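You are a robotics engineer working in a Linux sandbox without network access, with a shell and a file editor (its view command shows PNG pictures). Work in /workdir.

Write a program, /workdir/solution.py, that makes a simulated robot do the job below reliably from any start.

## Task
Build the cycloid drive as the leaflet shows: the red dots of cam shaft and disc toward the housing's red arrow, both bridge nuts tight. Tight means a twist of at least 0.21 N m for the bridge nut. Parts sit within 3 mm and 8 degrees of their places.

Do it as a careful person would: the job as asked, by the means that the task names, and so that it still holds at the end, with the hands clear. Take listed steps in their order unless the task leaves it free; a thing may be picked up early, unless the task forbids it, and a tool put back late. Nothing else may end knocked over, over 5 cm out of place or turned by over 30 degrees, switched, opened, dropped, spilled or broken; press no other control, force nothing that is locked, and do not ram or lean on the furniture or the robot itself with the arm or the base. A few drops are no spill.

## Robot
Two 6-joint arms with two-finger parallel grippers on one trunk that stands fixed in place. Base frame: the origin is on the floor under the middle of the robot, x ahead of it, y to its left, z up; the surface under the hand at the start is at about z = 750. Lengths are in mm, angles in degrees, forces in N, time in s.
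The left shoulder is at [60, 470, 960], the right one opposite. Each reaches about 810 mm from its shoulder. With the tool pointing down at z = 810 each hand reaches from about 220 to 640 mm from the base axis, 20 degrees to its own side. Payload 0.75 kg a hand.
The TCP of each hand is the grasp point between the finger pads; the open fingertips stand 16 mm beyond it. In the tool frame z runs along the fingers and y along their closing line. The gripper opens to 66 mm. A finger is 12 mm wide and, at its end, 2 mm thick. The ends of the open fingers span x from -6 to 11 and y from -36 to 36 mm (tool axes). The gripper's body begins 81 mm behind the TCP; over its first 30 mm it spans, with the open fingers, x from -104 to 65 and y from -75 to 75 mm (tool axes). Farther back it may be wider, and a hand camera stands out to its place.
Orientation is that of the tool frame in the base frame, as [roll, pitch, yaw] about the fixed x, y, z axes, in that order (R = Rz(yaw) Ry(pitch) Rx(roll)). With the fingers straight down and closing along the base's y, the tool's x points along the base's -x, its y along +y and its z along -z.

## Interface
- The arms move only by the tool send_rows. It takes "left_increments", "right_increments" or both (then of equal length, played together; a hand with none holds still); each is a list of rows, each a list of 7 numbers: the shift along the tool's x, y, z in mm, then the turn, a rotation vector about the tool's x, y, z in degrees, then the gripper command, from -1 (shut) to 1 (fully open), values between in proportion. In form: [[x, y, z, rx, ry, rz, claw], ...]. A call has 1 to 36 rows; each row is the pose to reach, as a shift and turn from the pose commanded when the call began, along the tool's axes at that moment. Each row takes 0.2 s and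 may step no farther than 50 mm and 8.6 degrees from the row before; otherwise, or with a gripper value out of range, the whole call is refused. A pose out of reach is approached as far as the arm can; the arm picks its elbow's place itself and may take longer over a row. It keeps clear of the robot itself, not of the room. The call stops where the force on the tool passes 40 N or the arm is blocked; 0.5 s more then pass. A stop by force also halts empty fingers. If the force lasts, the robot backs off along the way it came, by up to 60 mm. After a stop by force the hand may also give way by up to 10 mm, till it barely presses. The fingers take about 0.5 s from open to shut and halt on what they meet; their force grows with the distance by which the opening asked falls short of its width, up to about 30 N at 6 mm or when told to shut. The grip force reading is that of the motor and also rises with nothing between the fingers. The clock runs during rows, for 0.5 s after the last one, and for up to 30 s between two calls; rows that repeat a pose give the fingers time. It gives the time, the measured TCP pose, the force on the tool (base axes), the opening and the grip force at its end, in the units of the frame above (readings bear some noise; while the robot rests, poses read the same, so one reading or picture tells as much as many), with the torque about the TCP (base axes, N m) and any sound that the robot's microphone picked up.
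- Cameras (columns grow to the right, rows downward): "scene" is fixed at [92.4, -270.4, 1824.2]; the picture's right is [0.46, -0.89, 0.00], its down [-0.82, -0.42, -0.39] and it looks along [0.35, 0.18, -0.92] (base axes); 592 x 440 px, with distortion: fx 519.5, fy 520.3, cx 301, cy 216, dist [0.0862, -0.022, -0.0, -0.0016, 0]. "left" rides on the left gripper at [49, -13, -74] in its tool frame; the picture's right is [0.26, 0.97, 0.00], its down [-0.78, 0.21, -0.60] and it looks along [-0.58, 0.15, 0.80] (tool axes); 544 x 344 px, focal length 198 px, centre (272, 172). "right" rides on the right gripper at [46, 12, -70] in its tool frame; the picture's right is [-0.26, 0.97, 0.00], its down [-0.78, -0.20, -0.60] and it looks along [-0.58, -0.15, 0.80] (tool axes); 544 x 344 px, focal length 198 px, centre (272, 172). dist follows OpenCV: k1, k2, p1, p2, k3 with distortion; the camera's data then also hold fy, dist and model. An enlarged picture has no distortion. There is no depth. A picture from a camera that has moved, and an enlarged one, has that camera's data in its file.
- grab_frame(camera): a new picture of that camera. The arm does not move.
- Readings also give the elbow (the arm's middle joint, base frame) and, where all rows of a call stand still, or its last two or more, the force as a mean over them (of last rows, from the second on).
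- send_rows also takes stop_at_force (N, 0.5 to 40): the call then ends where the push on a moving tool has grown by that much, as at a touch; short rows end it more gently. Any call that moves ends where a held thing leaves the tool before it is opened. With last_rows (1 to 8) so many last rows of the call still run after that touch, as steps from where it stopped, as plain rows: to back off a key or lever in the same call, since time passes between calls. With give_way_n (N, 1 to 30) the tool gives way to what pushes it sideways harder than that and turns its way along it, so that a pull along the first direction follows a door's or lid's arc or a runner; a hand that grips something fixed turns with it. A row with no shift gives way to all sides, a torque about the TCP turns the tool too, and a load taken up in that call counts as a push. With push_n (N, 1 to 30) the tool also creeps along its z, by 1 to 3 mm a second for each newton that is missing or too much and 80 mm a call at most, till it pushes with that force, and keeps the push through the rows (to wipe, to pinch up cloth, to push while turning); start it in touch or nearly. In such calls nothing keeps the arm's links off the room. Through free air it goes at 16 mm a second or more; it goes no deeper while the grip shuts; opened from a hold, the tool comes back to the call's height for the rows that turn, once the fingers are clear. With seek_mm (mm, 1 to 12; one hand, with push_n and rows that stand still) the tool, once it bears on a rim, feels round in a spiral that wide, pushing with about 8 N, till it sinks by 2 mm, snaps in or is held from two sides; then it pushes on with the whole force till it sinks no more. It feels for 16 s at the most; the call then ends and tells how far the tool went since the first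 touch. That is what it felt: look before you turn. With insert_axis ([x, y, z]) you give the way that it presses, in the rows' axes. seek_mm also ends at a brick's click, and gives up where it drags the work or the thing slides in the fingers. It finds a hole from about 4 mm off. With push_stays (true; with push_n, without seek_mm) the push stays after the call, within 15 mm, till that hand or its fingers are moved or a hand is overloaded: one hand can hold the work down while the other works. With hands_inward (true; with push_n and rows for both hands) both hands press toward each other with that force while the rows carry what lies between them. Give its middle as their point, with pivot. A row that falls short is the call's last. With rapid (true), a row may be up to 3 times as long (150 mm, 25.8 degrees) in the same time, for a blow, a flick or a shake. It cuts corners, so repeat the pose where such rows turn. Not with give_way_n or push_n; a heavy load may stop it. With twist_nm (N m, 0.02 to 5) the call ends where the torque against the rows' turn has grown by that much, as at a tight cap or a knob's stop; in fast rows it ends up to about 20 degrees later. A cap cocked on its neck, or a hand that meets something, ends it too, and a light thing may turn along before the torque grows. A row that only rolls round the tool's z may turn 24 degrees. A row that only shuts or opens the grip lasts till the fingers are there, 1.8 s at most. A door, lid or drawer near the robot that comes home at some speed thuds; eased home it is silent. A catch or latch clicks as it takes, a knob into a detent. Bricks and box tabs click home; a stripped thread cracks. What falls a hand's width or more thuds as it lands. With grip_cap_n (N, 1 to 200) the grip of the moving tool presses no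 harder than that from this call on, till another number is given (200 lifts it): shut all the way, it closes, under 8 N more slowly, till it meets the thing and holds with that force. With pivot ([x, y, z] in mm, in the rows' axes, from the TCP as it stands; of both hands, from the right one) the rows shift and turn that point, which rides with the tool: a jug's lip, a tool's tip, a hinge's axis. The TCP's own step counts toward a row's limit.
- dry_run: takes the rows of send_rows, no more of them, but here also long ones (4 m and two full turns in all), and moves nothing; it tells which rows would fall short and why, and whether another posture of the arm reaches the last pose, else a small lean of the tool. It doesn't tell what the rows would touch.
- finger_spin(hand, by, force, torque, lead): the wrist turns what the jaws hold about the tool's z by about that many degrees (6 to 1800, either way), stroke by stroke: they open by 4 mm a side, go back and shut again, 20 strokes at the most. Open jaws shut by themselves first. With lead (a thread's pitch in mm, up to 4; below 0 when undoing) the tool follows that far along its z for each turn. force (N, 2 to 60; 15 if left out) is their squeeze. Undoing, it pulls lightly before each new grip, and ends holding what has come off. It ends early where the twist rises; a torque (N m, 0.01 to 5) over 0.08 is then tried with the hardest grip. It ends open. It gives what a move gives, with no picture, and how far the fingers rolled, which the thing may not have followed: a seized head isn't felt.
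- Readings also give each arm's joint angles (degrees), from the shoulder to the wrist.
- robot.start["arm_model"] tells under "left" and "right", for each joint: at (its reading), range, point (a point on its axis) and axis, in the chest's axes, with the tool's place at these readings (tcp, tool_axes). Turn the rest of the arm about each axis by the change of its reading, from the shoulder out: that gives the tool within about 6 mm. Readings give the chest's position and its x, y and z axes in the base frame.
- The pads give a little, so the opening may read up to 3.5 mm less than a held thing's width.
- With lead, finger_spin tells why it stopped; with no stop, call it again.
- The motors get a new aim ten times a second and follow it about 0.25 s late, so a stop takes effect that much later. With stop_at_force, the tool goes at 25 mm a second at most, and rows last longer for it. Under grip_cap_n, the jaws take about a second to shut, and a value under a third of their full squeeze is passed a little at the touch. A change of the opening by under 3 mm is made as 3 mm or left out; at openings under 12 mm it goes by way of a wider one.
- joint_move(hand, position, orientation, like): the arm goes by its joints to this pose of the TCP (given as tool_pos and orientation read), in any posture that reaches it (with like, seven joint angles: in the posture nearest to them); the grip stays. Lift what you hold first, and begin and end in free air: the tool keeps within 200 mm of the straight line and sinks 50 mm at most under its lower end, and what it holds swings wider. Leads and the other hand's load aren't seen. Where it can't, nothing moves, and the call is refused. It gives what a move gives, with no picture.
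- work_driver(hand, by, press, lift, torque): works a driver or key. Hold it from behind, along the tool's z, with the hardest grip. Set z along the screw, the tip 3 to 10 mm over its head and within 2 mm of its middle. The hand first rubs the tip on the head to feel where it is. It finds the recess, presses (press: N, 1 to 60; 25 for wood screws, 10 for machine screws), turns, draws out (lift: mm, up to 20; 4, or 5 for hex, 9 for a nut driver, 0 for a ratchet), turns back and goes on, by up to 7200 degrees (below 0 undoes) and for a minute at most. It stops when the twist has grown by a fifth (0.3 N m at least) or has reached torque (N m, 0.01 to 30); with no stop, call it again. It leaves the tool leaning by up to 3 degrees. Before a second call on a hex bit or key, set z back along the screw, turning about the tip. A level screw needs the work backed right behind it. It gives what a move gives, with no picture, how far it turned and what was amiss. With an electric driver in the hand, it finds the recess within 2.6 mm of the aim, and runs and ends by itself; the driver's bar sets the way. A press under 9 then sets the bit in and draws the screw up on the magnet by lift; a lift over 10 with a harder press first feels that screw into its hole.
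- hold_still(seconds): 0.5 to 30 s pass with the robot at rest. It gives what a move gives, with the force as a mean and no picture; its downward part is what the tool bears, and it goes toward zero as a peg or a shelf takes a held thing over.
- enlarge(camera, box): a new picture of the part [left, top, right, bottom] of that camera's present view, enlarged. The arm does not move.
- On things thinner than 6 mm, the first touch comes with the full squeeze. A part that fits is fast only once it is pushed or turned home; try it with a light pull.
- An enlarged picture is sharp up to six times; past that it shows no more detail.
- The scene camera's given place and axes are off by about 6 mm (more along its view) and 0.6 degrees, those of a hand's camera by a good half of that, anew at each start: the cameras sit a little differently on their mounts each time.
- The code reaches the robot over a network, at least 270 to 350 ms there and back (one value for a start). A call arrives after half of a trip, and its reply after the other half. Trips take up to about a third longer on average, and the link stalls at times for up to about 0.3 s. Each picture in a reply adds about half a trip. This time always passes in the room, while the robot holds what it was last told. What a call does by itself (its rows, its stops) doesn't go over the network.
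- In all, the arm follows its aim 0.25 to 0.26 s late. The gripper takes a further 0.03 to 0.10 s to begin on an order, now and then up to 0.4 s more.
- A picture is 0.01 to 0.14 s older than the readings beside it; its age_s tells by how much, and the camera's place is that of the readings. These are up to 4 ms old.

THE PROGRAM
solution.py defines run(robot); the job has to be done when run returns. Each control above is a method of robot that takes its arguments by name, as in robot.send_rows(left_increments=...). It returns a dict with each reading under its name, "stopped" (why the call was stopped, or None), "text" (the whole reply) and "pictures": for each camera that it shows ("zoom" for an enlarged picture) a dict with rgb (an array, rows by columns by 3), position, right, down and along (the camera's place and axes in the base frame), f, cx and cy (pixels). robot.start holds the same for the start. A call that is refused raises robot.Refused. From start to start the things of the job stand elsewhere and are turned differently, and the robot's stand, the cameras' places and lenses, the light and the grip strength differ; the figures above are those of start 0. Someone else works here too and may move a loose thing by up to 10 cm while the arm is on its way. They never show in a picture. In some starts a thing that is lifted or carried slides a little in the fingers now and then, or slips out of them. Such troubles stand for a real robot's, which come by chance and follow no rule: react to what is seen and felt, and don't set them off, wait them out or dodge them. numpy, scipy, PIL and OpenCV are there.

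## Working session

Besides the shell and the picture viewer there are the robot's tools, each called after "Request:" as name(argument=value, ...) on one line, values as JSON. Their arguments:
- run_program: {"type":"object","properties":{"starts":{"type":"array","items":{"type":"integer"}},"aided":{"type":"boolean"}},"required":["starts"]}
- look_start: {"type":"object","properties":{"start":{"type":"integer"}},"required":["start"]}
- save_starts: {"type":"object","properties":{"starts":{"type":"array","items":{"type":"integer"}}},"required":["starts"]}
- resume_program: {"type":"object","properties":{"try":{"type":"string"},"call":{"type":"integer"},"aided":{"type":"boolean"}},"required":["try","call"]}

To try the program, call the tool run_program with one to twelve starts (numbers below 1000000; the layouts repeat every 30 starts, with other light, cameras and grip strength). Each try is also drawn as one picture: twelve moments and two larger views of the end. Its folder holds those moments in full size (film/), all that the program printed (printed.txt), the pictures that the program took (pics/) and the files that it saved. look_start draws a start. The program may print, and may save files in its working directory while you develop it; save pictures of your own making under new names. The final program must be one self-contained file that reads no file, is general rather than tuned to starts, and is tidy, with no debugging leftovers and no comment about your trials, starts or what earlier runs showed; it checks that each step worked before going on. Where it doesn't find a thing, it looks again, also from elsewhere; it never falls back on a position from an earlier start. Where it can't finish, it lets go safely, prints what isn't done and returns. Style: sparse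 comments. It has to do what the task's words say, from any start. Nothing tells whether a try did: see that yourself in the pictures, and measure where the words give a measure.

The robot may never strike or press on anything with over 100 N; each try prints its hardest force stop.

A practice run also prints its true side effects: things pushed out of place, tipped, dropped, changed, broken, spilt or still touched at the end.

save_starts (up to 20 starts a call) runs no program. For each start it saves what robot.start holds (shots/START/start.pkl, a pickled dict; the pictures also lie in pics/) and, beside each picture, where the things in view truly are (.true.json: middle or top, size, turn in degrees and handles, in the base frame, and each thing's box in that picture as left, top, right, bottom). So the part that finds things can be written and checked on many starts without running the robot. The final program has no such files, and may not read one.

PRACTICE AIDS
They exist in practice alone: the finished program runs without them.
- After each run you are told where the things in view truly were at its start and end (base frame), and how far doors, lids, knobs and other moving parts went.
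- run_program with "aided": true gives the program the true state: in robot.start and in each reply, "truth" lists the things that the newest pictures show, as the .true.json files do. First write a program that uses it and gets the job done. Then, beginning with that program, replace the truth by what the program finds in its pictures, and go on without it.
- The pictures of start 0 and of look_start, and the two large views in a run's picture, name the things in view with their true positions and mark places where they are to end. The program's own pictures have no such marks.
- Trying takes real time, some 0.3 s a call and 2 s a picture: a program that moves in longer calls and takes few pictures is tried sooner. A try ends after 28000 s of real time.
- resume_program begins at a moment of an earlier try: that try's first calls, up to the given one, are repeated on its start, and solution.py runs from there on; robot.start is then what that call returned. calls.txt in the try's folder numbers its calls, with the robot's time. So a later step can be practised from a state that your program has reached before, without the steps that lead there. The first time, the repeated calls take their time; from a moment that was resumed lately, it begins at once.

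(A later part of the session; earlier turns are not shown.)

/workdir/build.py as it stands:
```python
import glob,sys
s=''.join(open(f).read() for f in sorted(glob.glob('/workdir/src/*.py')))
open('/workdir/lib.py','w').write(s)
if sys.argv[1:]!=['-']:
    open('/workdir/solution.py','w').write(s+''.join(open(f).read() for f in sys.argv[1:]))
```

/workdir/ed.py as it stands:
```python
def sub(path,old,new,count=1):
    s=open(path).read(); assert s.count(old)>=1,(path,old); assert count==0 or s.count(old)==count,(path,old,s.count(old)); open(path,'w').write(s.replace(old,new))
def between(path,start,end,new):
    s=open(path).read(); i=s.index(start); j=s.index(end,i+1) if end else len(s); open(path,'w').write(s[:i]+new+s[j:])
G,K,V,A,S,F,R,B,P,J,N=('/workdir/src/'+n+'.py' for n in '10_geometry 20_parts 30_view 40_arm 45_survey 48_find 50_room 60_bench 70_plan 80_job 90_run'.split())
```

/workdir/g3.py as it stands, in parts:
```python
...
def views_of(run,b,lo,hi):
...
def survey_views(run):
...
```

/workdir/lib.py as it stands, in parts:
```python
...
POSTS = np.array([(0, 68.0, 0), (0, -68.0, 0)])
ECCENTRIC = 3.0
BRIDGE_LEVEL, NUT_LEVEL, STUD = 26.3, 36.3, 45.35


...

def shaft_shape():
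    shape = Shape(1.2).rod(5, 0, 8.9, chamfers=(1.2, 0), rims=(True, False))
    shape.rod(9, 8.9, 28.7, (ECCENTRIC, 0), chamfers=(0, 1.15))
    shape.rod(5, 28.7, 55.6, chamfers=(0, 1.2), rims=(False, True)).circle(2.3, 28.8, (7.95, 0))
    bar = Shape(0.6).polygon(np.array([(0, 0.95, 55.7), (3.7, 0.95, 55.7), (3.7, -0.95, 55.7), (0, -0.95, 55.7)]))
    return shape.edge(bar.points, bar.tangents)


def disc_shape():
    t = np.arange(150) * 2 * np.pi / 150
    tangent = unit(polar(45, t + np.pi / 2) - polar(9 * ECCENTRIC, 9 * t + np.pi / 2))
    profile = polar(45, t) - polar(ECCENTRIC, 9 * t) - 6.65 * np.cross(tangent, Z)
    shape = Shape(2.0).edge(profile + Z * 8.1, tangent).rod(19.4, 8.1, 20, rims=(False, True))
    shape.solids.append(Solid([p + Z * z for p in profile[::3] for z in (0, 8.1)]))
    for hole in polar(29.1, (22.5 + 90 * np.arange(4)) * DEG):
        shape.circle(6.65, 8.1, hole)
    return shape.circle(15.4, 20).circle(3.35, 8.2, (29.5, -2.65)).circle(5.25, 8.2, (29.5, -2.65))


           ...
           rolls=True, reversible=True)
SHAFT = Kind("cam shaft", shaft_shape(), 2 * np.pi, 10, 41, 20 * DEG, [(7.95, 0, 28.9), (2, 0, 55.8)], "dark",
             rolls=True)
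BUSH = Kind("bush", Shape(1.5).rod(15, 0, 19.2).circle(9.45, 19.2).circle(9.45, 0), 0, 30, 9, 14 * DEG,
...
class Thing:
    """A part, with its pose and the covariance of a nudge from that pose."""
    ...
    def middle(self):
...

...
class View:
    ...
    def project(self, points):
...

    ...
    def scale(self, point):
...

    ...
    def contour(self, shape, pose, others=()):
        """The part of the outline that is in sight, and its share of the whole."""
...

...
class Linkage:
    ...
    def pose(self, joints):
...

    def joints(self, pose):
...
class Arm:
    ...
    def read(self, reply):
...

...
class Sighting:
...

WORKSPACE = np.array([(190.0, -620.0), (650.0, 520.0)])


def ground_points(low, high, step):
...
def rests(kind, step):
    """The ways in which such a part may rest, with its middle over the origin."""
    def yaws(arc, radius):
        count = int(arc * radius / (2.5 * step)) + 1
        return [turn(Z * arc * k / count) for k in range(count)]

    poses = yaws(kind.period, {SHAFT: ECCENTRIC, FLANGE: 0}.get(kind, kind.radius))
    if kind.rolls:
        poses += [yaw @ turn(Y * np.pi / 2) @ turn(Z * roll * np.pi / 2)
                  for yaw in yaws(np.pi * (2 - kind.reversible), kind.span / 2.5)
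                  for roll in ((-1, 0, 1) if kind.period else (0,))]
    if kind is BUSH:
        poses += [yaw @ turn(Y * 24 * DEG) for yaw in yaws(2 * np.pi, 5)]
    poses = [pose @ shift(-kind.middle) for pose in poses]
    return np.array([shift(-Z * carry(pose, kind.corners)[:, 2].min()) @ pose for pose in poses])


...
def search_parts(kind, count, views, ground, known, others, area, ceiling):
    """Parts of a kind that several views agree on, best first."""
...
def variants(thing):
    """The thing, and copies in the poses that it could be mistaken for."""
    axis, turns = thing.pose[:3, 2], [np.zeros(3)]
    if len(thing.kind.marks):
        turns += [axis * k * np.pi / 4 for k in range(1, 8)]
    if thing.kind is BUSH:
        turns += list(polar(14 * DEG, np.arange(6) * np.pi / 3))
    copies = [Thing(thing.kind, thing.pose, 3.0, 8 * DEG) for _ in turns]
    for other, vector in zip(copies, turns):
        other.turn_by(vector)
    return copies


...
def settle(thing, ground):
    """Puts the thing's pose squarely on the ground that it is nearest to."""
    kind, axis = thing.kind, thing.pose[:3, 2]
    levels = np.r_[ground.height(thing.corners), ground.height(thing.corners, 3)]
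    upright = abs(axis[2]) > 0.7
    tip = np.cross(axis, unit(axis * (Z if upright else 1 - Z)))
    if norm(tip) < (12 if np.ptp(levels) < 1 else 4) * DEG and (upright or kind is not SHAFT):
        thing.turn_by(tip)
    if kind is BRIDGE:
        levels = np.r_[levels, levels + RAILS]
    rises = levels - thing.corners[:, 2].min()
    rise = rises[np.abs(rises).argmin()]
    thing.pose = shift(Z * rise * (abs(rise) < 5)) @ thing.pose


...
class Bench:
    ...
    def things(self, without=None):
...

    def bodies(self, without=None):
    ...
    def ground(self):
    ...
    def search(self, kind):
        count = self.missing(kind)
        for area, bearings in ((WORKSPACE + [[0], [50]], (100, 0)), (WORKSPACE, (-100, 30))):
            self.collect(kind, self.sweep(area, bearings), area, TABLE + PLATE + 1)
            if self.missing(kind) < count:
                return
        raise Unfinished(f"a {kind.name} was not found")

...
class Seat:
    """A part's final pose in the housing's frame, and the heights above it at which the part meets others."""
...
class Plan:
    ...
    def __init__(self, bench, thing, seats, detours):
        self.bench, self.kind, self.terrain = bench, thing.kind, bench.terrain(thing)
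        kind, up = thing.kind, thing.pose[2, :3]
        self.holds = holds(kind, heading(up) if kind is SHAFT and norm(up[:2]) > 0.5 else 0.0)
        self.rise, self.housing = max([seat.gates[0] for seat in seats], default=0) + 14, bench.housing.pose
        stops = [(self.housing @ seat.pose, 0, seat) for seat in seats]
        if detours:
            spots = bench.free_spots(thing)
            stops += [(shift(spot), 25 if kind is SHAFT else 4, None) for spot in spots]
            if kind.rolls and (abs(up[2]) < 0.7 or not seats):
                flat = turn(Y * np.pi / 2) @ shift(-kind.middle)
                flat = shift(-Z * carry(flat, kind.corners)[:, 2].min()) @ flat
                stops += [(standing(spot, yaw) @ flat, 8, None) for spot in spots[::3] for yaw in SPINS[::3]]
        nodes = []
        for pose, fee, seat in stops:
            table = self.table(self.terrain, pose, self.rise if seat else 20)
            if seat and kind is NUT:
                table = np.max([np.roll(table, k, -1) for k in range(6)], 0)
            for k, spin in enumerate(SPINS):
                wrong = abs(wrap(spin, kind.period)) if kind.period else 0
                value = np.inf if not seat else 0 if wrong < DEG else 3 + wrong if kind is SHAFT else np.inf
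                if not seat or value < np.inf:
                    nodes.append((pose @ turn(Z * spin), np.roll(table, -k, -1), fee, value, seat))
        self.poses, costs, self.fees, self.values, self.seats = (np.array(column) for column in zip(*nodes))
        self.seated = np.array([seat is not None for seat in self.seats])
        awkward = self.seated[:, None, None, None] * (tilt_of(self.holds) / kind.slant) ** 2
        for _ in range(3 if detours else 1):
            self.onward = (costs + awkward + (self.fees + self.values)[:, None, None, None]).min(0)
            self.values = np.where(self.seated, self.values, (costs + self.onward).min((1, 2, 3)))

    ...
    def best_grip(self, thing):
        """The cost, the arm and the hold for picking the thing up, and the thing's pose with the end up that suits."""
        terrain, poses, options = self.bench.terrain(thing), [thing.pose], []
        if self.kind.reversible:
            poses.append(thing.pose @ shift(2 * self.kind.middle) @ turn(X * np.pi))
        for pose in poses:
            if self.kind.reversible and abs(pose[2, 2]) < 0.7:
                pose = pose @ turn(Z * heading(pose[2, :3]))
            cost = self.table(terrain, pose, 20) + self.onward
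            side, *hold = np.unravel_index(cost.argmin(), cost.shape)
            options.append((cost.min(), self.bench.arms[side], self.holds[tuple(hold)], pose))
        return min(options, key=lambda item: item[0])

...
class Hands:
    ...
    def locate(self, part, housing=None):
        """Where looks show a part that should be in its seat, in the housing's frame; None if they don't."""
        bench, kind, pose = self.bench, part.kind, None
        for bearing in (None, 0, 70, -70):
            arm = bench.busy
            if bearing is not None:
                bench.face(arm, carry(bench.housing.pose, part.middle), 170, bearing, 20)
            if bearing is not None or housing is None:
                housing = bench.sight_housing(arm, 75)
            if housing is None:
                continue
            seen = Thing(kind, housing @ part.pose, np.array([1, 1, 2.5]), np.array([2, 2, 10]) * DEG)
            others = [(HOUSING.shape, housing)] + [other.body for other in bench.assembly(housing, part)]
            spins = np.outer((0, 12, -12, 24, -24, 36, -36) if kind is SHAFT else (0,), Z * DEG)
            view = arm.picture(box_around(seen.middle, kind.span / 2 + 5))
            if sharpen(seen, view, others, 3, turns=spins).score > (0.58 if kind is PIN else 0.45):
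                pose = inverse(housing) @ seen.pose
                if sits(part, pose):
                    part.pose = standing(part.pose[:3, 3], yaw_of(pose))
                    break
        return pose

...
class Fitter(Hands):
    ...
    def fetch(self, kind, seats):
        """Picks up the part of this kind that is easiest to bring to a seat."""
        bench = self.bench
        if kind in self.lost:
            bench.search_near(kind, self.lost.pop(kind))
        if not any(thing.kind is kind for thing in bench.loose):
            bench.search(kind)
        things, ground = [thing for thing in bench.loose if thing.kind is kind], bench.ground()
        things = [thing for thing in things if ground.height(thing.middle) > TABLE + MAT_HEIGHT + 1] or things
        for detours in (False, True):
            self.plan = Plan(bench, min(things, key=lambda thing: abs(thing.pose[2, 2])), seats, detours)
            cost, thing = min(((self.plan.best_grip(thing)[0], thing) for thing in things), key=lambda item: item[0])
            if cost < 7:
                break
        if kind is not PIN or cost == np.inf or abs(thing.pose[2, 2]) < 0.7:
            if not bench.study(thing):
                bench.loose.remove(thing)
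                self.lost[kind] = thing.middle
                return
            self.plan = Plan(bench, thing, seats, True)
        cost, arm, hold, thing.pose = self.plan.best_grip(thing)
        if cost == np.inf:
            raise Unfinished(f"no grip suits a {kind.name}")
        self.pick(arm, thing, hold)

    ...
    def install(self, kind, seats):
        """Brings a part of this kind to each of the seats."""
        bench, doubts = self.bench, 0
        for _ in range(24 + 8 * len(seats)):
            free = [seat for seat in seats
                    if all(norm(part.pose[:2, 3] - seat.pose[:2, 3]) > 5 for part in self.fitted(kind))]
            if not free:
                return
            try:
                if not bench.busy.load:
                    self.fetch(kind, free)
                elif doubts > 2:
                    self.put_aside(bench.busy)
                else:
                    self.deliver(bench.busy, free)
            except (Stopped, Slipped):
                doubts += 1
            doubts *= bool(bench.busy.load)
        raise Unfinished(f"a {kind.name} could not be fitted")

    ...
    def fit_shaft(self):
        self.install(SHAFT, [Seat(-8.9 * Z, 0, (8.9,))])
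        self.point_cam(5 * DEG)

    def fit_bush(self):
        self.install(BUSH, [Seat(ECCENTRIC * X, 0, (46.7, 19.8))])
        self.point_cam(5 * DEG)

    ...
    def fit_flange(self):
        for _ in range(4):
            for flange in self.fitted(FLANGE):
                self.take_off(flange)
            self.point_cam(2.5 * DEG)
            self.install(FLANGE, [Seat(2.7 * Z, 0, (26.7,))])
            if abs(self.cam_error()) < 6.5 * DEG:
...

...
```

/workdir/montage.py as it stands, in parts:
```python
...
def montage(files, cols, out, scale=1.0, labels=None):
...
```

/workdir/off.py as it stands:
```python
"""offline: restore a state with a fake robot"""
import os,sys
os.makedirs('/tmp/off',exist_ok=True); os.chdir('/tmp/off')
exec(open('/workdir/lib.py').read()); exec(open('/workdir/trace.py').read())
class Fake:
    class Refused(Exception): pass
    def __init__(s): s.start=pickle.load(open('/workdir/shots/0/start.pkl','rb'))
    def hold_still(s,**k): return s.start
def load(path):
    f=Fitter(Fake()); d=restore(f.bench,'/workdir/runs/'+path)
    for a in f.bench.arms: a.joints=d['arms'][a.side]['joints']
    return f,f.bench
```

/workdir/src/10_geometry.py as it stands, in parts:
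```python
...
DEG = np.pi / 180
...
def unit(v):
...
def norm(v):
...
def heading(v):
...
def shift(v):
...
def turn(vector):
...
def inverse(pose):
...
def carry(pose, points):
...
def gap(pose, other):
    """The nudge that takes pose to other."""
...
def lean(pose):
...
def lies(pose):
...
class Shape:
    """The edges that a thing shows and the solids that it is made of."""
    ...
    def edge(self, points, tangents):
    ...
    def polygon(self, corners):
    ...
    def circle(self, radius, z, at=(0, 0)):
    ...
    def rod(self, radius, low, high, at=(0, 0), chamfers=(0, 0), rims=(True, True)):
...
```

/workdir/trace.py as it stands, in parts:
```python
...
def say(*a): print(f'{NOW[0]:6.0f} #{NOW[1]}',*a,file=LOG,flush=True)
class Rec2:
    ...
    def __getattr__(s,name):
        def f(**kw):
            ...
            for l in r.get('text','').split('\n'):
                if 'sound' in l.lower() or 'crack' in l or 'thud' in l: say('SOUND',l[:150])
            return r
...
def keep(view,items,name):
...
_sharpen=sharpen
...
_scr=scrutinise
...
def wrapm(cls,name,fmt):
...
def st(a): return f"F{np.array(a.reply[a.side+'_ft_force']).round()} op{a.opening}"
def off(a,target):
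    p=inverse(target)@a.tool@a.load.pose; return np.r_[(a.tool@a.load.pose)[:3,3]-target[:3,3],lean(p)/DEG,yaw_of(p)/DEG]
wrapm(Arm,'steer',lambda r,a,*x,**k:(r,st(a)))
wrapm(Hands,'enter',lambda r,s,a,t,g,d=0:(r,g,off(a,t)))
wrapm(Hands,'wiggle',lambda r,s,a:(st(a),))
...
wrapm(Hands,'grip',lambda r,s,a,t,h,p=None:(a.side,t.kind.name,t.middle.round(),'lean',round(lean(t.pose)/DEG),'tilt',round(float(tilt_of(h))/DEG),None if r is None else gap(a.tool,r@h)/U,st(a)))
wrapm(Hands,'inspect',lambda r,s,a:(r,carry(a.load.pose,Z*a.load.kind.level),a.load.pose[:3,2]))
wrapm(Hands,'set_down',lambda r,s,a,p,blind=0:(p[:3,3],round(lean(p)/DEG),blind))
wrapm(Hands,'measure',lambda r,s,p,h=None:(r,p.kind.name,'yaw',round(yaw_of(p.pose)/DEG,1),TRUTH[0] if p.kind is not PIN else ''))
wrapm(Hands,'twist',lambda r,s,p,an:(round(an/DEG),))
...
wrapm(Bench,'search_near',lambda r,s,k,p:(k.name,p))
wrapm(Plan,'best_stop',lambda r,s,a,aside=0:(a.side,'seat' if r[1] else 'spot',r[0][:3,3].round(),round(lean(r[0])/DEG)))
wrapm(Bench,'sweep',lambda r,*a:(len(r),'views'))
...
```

```bash
cd /workdir && cat > /tmp/e.py <<'EOF'
exec(open('/workdir/ed.py').read())
sub(F,'''    upright = abs(axis[2]) > 0.7
    tip = np.cross(axis, unit(axis * (Z if upright else 1 - Z)))
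    if norm(tip) < (12 if np.ptp(levels) < 1 else 4) * DEG and (upright or kind is not SHAFT):''','''    tip = np.cross(axis, unit(axis * (1 - Z if lies(thing.pose) else Z)))
    if norm(tip) < (12 if np.ptp(levels) < 1 else 4) * DEG and not (kind is SHAFT and lies(thing.pose)):''')
sub(P,'(abs(up[2]) < 0.7 or not seats)','(lies(thing.pose) or not seats)')
sub(P,'and abs(pose[2, 2]) < 0.7:','and lies(pose):')
sub(J,'abs(thing.pose[2, 2]) < 0.7:','lies(thing.pose):')
EOF
python3 /tmp/e.py; cd runs/024_start1; python3 ../../montage.py /workdir/v/m.png 4 0.6 k042* k043* k044* k045* k046* k047* k048* k049* k050* k051* k052* k053* k054* k055* k056* k057*; grep -n "shaft" trace.txt | head -40
```

```text
10:   311 #156   study cam shaft k0 n2 sc 0.41 [469.63  74.68 757.02] lean 89.4 d [ -4.34   1.6    0.07  -3.04 130.87   0.5 ]
11:   311 #156   collect cam shaft []
211:   953 #473   study cam shaft k42 n2 sc 0.57 [470.64  74.7  756.6 ] lean 88.0 d [  0.3   -1.88  -0.65   4.86 -76.52   1.53]
212:   953 #473   collect cam shaft [(471, 75, 757, 88, 0.56)]
213:   953 #473   search cam shaft
214:   964 #477   study cam shaft k44 n2 sc 0.55 [468.92  74.65 759.14] lean 89.7 d [ -1.86  -0.05   3.26  -8.03 107.41  -1.97]
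215:   975 #480   see grip cam shaft k46 sc 0.51 sh 1.00 d [-0.34  1.31 -1.2   0.02  0.36 -0.44]
218:   986 #486   grip right cam shaft [469.  75. 761.] lean 90 tilt 45 None F[ 9.  9. -4.] op26.1
221:  1039 #515   study cam shaft k47 n2 sc 0.53 [470.72  77.26 757.88] lean 85.4 d [  0.56  -0.09  -3.18   2.23 153.41  -7.32]
222:  1039 #515   collect cam shaft [(471, 77, 758, 85, 0.51)]
223:  1039 #515   search_near cam shaft [468.92  74.65 760.61]
224:  1049 #519   study cam shaft k49 n2 sc 0.54 [470.81  77.18 757.31] lean 85.2 d [ 0.16 -0.09 -0.34 -0.3  -1.46 -0.02]
225:  1061 #522   see grip cam shaft k51 sc 0.44 sh 1.00 d [ 0.09 -0.47  0.45 -0.59 -0.8   1.16]
228:  1069 #526   grip right cam shaft [471.  77. 758.] lean 85 tilt 45 [-1.05  0.07 -0.23  0.01  0.2   0.1 ] F[3. 3. 2.] op8.7
230:  1078 #529   see inspect cam shaft k52 sc 0.47 sh 0.85 d [0. 0. 0. 0. 0. 0.]
231:  1078 #529   see inspect cam shaft k53 sc 0.47 sh 0.85 d [0. 0. 0. 0. 0. 0.]
232:  1078 #529   see inspect cam shaft k54 sc 0.66 sh 0.87 d [ 1.58 -1.39  3.03  0.98  5.88 -0.99]
236:  1082 #531   see inspect cam shaft k55 sc 0.63 sh 0.86 d [-0.97 -0.44  1.    1.2  -1.9   0.66]
254:  1164 #571   study cam shaft k57 n2 sc 0.60 [308.5   -2.44 781.  ] lean 88.5 d [ -1.22  -1.36  -2.03 -33.52  57.1   -3.19]
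255:  1164 #571   collect cam shaft [(308, -2, 782, 88, 0.5)]
256:  1164 #571   search_near cam shaft [398.93  17.57 822.49]
257:  1176 #575   study cam shaft k59 n2 sc 0.61 [308.6   -2.49 780.62] lean 88.0 d [ 0.01 -0.11 -2.   -2.22  4.51 -0.06]
258:  1176 #575   install raised Unfinished('no grip suits a cam shaft')
259:  1182 #577 END {'shaft': -1, 'disc': -167, 'flange': -114}
```

View /workdir/v/m.png

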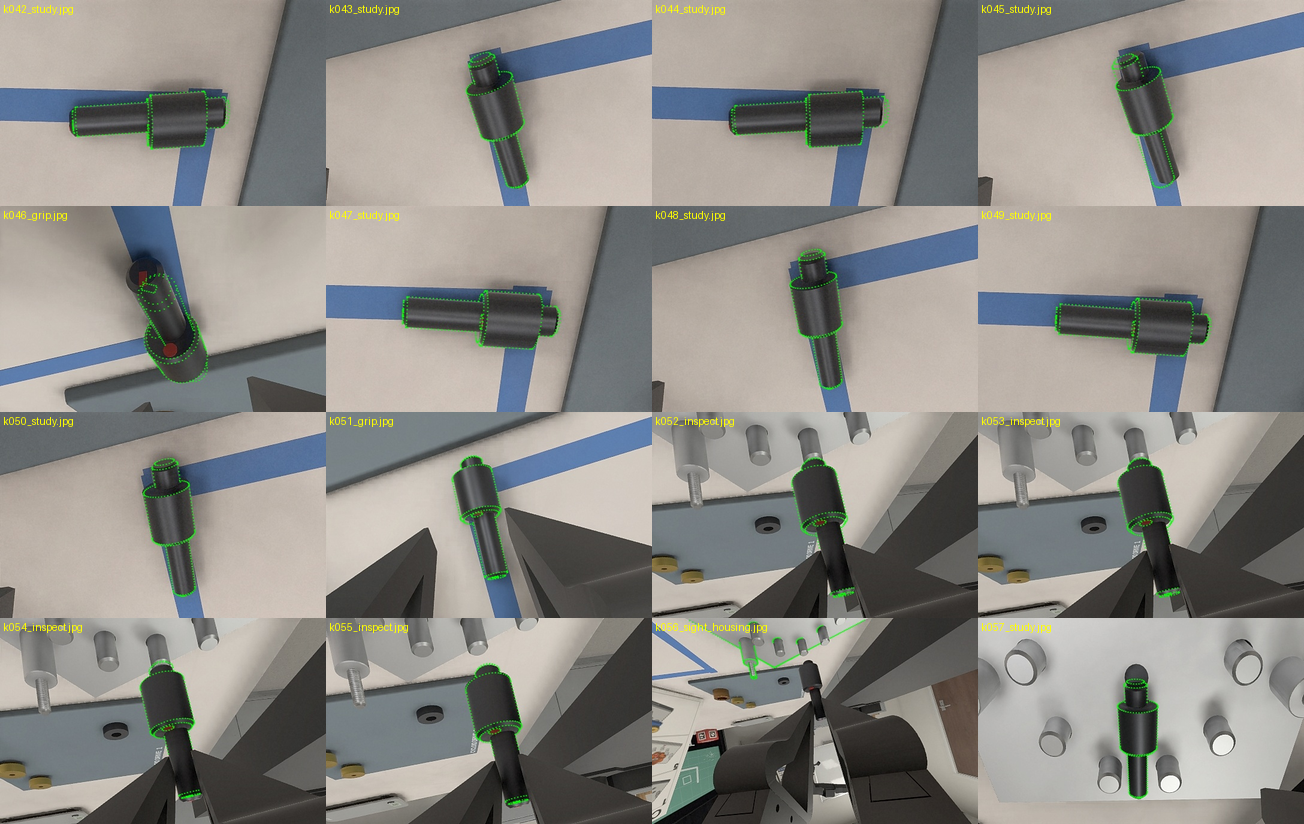

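```bash
cd /workdir && cat > /tmp/e.py <<'EOF'
exec(open('/workdir/ed.py').read())
sub(F,'''        poses += [yaw @ turn(Y * np.pi / 2) @ turn(Z * roll * np.pi / 2)
                  for yaw in yaws(np.pi * (2 - kind.reversible), kind.span / 2.5)
                  for roll in ((-1, 0, 1) if kind.period else (0,))]
''','''        poses += [yaw @ ON_SIDE for yaw in yaws(np.pi * (2 - kind.reversible), kind.span / 2.5)]
''')
sub(F,'WORKSPACE = np.array([(190.0, -620.0), (650.0, 520.0)])\n','''WORKSPACE = np.array([(190.0, -620.0), (650.0, 520.0)])
ON_SIDE = turn(-Y * np.pi / 2)  # mark up, as the cam shaft rolls to rest
''')
sub(F,'''    axis, turns = thing.pose[:3, 2], [np.zeros(3)]
''','''    if thing.kind is SHAFT and lies(thing.pose):
        cam, rolls = shift(ECCENTRIC * X), heading(thing.pose[2]) + np.array([0, 40, -40]) * DEG
        return [Thing(SHAFT, thing.pose @ cam @ turn(Z * roll) @ inverse(cam), 3.0, 8 * DEG) for roll in rolls]
    axis, turns = thing.pose[:3, 2], [np.zeros(3)]
''')
sub(F,' * DEG and not (kind is SHAFT and lies(thing.pose)):',' * DEG:')
sub(P,'flat = turn(Y * np.pi / 2) @ shift','flat = ON_SIDE @ shift')
sub(B,'f"a {kind.name} was not found"','f"no {kind.name} was found"')
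sub(J,'f"no grip suits a {kind.name}"','f"no grip suits the {kind.name}"')
sub(J,'f"a {kind.name} could not be fitted"','f"the {kind.name} could not be fitted"')
sub(J,'''        arm = bench.busy
        with contextlib.suppress(Unfinished''','''        arm = bench.busy or bench.arms[0]
        with contextlib.suppress(Unfinished''')
T='/workdir/trace.py'
sub(T,"wrapm(Hands,'inspect',lambda r,s,a:(r,","wrapm(Hands,'inspect',lambda r,s,a,o=():(r,")
sub(T,"wrapm(Hands,'measure',lambda r,s,p,h=None:(r,p.kind.name,'yaw',","wrapm(Hands,'locate',lambda r,s,p,h=None:(None if r is None else (r[:3,3]-p.pose[:3,3],round(lean(r)/DEG,1)),p.kind.name,'yaw',")
sub(T,"""wrapm(Plan,'best_stop',lambda r,s,a,aside=0:(a.side,'seat' if r[1] else 'spot',r[0][:3,3].round(),round(lean(r[0])/DEG)))""","""wrapm(Plan,'best_stop',lambda r,s,a:(a.side,round(float(r[0]),1),'seat' if r[2] else 'spot',r[1][:3,3].round(),round(lean(r[1])/DEG)))
wrapm(Arm,'line_up',lambda r,a,p,pt:(carry(a.tool,pt)-carry(p,pt),'bend',round(a.joints[2]/DEG)))
wrapm(Hands,'seat',lambda r,s,a,t,*x:(r,off(a,t)))
_fh=fit_held
def fit_held(load,view,others=()):
    f=_fh(load,view,others)
    if f: say(f'  held {load.kind.name} k{NK[0]} sc {f.score:.2f} sh {f.share:.2f} d',gap(load.pose,f.pose)/U); keep(view,[(load.shape,f.pose,others)],'held')
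    return f""")
sub(T,"or 'thud' in l: say","or 'thud' in l or 'out of reach' in l: say")
sub(T,"wrapm(Arm,'steer',lambda r,a,*x,**k:(r,st(a)))\n","wrapm(Hands,'descend',lambda r,s,a,*x,**k:(r,st(a)))\n")
EOF
python3 /tmp/e.py && python3 build.py trace.py && cat > /tmp/c.py <<'EOF'
exec(open('/workdir/g3.py').read().split("if __name__")[0])
for run in ('024_start1','024_start2'):
    b,views=survey_views(run); ground=b.ground(); b.loose=[t for t in b.loose if t.kind is not SHAFT]
    F_=search_parts(SHAFT,1,views,ground,b.things(),b.bodies(),WORKSPACE,759)
    for t in F_[:4]: print('  ',t.middle.round(1),round(t.score,2),round(lean(t.pose)/DEG),round(heading(t.pose[2])/DEG))
    if run[-1]=='1':
        for lo,hi in((473,477),(515,519),(149,156)):
            V_=views_of('/workdir/runs/'+run,b,lo,hi)[-2:]; t=Thing(SHAFT,F_[0].pose); print(len(V_),_scr(t,V_,b.bodies()),t.middle,lean(t.pose)/DEG,heading(t.pose[2])/DEG)
EOF
python3 /tmp/c.py; cat st1.py
```

```text
   [471.   74.9 755.9] 0.54 91 3
   [471.6  74.5 755.2] 0.48 90 -8
   [476.6  97.5 777.8] 0.34 0 0
   [600.9  73.4 777.8] 0.32 0 0
2 0.5790334496168712 [470.44  74.72 755.86] 89.08669714469137 12.072464362903942
2 0.3364919523827694 [471.15  74.88 755.87] 90.50923922224618 -5.37773188615442e-16
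2 0.5711028954132644 [470.65  74.56 756.47] 87.65663196769945 11.484077472043385
   [509.3 302.  755.7] 0.51 87 28
   [509.  302.4 755.4] 0.51 86 24
   [510.2 302.6 756. ] 0.38 90 16
   [592.8  95.5 777.8] 0.31 0 0
import re,glob,sys,numpy as np
from collections import defaultdict
R=defaultdict(list); G=defaultdict(list)
for f in sorted(sum((glob.glob(f'runs/{p}_*/trace.txt') for p in sys.argv[1:]),[])):
    for l in open(f):
        m=re.search(r'  grip (left|right) (.*?) \[(.*?)\] lean (\d+) tilt (\d+) (\[(.*?)\]|None)',l)
        if m:
            side,kind,tilt=m.group(1),m.group(2),int(m.group(5)); p=np.array(m.group(3).split(),float)
            if m.group(7): G[int(np.hypot(p[0]-60,p[1]-(470 if side=='left' else -470))//100)].append(np.array(m.group(7).split(),float)[:3])
        m=re.search(r'best_stop (left|right) seat \[(.*?)\]',l)
        if m: p=np.array(m.group(2).split(),float); r=np.hypot(p[0]-60,p[1]-(470 if m.group(1)=='left' else -470))-200*np.sin(np.radians(tilt))
        m=re.search(r'  enter (True|False)',l)
        if m: R[kind,int(r//25*25)].append(m.group(1)=='True')
for k in sorted(R): print(k,len(R[k]),'fail',len(R[k])-sum(R[k]))
for k in sorted(G): print(k,len(G[k]),np.mean(G[k],0).round(1),np.std(G[k],0).round(1),np.abs(G[k]).max(0))
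```

```bash
cd /workdir && cat >> /tmp/c.py <<'EOF'
EOF
python3 - <<'EOF'
exec(open('/workdir/g3.py').read().split("if __name__")[0])
run='024_start1'
b,views=survey_views(run); ground=b.ground(); b.loose=[t for t in b.loose if t.kind is not SHAFT]
F_=search_parts(SHAFT,1,views,ground,b.things(),b.bodies(),WORKSPACE,759)
ims=[]
for lo,hi in((473,477),(149,156)):
    V_=views_of('/workdir/runs/'+run,b,lo,hi)[-2:]; t=Thing(SHAFT,F_[0].pose); _scr(t,V_,b.bodies())
    for v in V_:
        f=_sharpen(Thing(SHAFT,t.pose,3,5*DEG),v,b.bodies()); print(f.score,v.scale(t.middle))
        P,N,_=v.contour(SHAFT.shape,f.pose); im=np.clip(255*(v.rgb/230.)**.6,0,255).astype(np.uint8); im=cv2.resize(im,None,fx=2,fy=2,interpolation=cv2.INTER_CUBIC)
        for u in v.project(P): cv2.circle(im,tuple(int(round((a*2+.5)*16)) for a in u),16,(0,255,0),-1,cv2.LINE_AA,4)
        c=(v.project(t.middle[None])[0]*2); ims.append(cv2.getRectSubPix(im,(640,560),tuple(map(float,c))))
montage(ims,2,'/workdir/v/m.png',1.0,['']*4)
EOF
```

```text
0.6077535724037817 4.5029005732995016
0.5704757851587723 4.015896794349582
0.6193095431231948 4.550023979495701
0.5381860560354886 4.037753045106068
```

View /workdir/v/m.png

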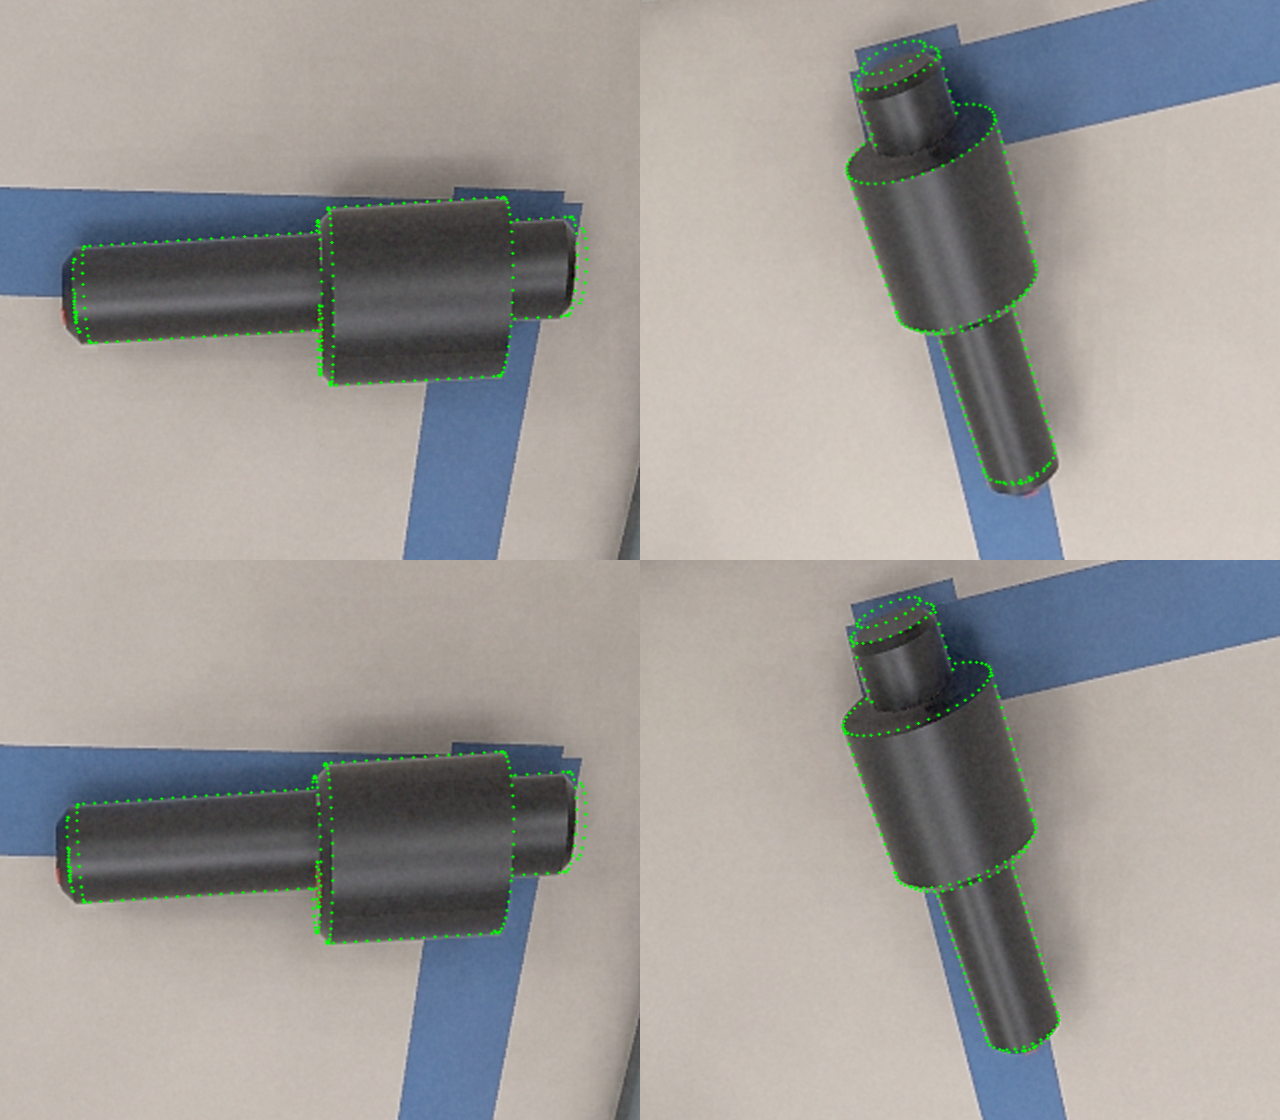

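```bash
cd /workdir && cat > /tmp/e.py <<'EOF'
exec(open('/workdir/ed.py').read())
between(K,'def shaft_shape():','def disc_shape','''def shaft_shape():
    shape = Shape(1.2).rod(5, 0, CAM_FOOT, chamfers=(1.2, 0), rims=(True, False))
    shape.rod(9, CAM_FOOT, CAM_TOP, (ECCENTRIC, 0), chamfers=(0, 1.15)).circle(2.3, CAM_TOP + 0.1, (7.95, 0))
    shape.rod(5, CAM_TOP, SHAFT_TOP, chamfers=(0, 1.2), rims=(False, True))
    bar = Shape(0.6).polygon(np.array([(0, 1, 0), (3.7, 1, 0), (3.7, -1, 0), (0, -1, 0)]) + Z * (SHAFT_TOP + 0.1))
    return shape.edge(bar.points, bar.tangents)


''')
sub(K,'ECCENTRIC = 3.0\n','ECCENTRIC = 3.0\nCAM_FOOT, CAM_TOP, SHAFT_TOP = 7.8, 27.6, 55.7\n')
sub(K,'''20 * DEG, [(7.95, 0, 28.9), (2, 0, 55.8)], "dark",
             rolls=True)''','''20 * DEG,
             [(7.95, 0, CAM_TOP + 0.2), (2, 0, SHAFT_TOP + 0.2)], "dark", rolls=True)''')
sub(J,'[Seat(-8.9 * Z, 0, (8.9,))]','[Seat(-CAM_FOOT * Z, 0, (CAM_FOOT,))]')
sub(J,'(46.7, 19.8))','(SHAFT_TOP - CAM_FOOT, CAM_TOP - CAM_FOOT))')
sub(J,'(26.7,))','(SHAFT_TOP - CAM_FOOT - 20,))')
EOF
python3 /tmp/e.py && python3 build.py trace.py && python3 /tmp/c.py
```

```text
   [471.4  73.6 755.1] 0.54 90 -8
   [471.4  73.5 755. ] 0.54 90 -8
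   [473.1 100.8 777.8] 0.33 0 0
   [603.6  76.7 777.8] 0.33 0 0
2 0.6971820855196305 [470.61  73.46 755.67] 89.01657979939644 9.923920726013337
2 0.3371664658271786 [469.07  73.35 755.77] 90.4915836775448 40.0
2 0.6957508340902635 [470.61  73.21 755.76] 88.818463268502 10.351997538534656
   [509.5 302.4 754.9] 0.54 87 25
   [509.5 302.4 754.9] 0.54 87 25
   [601.6  96.8 777.8] 0.32 0 0
   [609.6 -37.8 777.8] 0.31 0 0
```

Request:
run_program(starts=[31,40], aided=true)

```text
start 31: the program ran to its end; ended at 2756 s after 1445 calls; force stops 0; side effects: none; picture: runs/034_start31/film.png
truly, at the start (base frame, mm): drive housing middle [319.0, -23.0, 786.0], turned 32.0 degrees; ring pin middle [305.0, 189.0, 771.0], turned 20.0 degrees; ring pin middle [376.0, 291.0, 771.0], turned -170.0 degrees; ring pin middle [335.0, 377.0, 756.0], turned -5.0 degrees; ring pin middle [295.0, 374.0, 763.0], turned 26.0 degrees; ring pin middle [412.0, 278.0, 771.0], turned 144.0 degrees; ring pin middle [413.0, 322.0, 771.0], turned -168.0 degrees; ring pin middle [296.0, 312.0, 771.0], turned -64.0 degrees; ring pin middle [464.0, 367.0, 763.0], turned -117.0 degrees; ring pin middle [366.0, 208.0, 771.0], turned 176.0 degrees; cam shaft middle [468.0, 79.0, 759.0], turned -175.0 degrees; bronze bush middle [491.0, 169.0, 768.0], turned -78.0 degrees; lobed disc middle [338.0, -241.0, 767.0], turned -135.0 degrees; output flange middle [357.0, -431.0, 779.0], turned -82.0 degrees; bridge plate middle [478.0, -385.0, 770.0], turned -97.0 degrees; bridge nut middle [472.0, 299.0, 765.0], turned -113.0 degrees
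truly, at the end (base frame, mm): drive housing middle [319.0, -23.0, 786.0], turned 32.0 degrees; ring pin middle [313.0, -68.0, 781.0], turned -9.0 degrees; ring pin middle [274.0, -25.0, 781.0], turned 147.0 degrees; ring pin middle [343.0, -62.0, 781.0], turned 82.0 degrees; ring pin middle [310.0, 20.0, 781.0], turned -2.0 degrees; ring pin middle [340.0, 16.0, 781.0], turned 116.0 degrees; ring pin middle [286.0, -54.0, 781.0], turned -151.0 degrees; ring pin middle [283.0, 4.0, 781.0], turned -107.0 degrees; ring pin middle [361.0, -38.0, 781.0], turned -160.0 degrees; ring pin middle [360.0, -7.0, 781.0], turned 116.0 degrees; cam shaft middle [321.0, -26.0, 796.0], turned 33.0 degrees; bronze bush middle [491.0, 169.0, 768.0], turned -78.0 degrees; lobed disc middle [338.0, -241.0, 767.0], turned -135.0 degrees; output flange middle [357.0, -431.0, 779.0], turned -82.0 degrees; bridge plate middle [478.0, -385.0, 770.0], turned -97.0 degrees; bridge nut middle [472.0, 299.0, 765.0], turned -113.0 degrees
Not done: the bush, the disc, the flange, the bridge, the nuts; no bush was found.

start 40: the program ran to its end; ended at 755 s after 372 calls; force stops 0; side effects: none; picture: runs/034_start40/film.png
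truly, at the start (base frame, mm): drive housing middle [345.0, -104.0, 786.0], turned -154.0 degrees; ring pin middle [259.0, 135.0, 771.0], turned 177.0 degrees; ring pin middle [374.0, 188.0, 771.0], turned -154.0 degrees; ring pin middle [212.0, 257.0, 756.0], turned -87.0 degrees; ring pin middle [243.0, 174.0, 771.0], turned -5.0 degrees; ring pin middle [295.0, 249.0, 771.0], turned 89.0 degrees; ring pin middle [419.0, 309.0, 771.0], turned -11.0 degrees; ring pin middle [290.0, 306.0, 771.0], turned -61.0 degrees; ring pin middle [214.0, 135.0, 756.0], turned -87.0 degrees; ring pin middle [429.0, 265.0, 771.0], turned 18.0 degrees; cam shaft middle [323.0, 123.0, 786.0], turned -51.0 degrees; bronze bush middle [447.0, 114.0, 768.0], turned -125.0 degrees; lobed disc middle [251.0, -278.0, 768.0], turned 169.0 degrees; output flange middle [289.0, -431.0, 779.0], turned -165.0 degrees; bridge plate middle [431.0, -355.0, 770.0], turned -91.0 degrees; bridge nut middle [373.0, 294.0, 765.0], turned -19.0 degrees
truly, at the end (base frame, mm): drive housing middle [345.0, -104.0, 786.0], turned -154.0 degrees; ring pin middle [301.0, -117.0, 781.0], turned -36.0 degrees; ring pin middle [356.0, -61.0, 781.0], turned -158.0 degrees; ring pin middle [390.0, -107.0, 781.0], turned 61.0 degrees; ring pin middle [377.0, -136.0, 781.0], turned 165.0 degrees; ring pin middle [326.0, -64.0, 781.0], turned 70.0 degrees; ring pin middle [349.0, -149.0, 781.0], turned 176.0 degrees; ring pin middle [382.0, -78.0, 781.0], turned 125.0 degrees; ring pin middle [214.0, 135.0, 756.0], turned -87.0 degrees; ring pin middle [304.0, -86.0, 781.0], turned -29.0 degrees; cam shaft middle [323.0, 123.0, 786.0], turned -51.0 degrees; bronze bush middle [447.0, 114.0, 768.0], turned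 -125.0 degrees; lobed disc middle [251.0, -278.0, 768.0], turned 169.0 degrees; output flange middle [289.0, -431.0, 779.0], turned -165.0 degrees; bridge plate middle [431.0, -355.0, 770.0], turned -91.0 degrees; bridge nut middle [374.0, 294.0, 765.0], turned -19.0 degrees
Not done: the ring pins, the cam shaft, the bush, the disc, the flange, the bridge, the nuts; no grip suits the ring pin.
```

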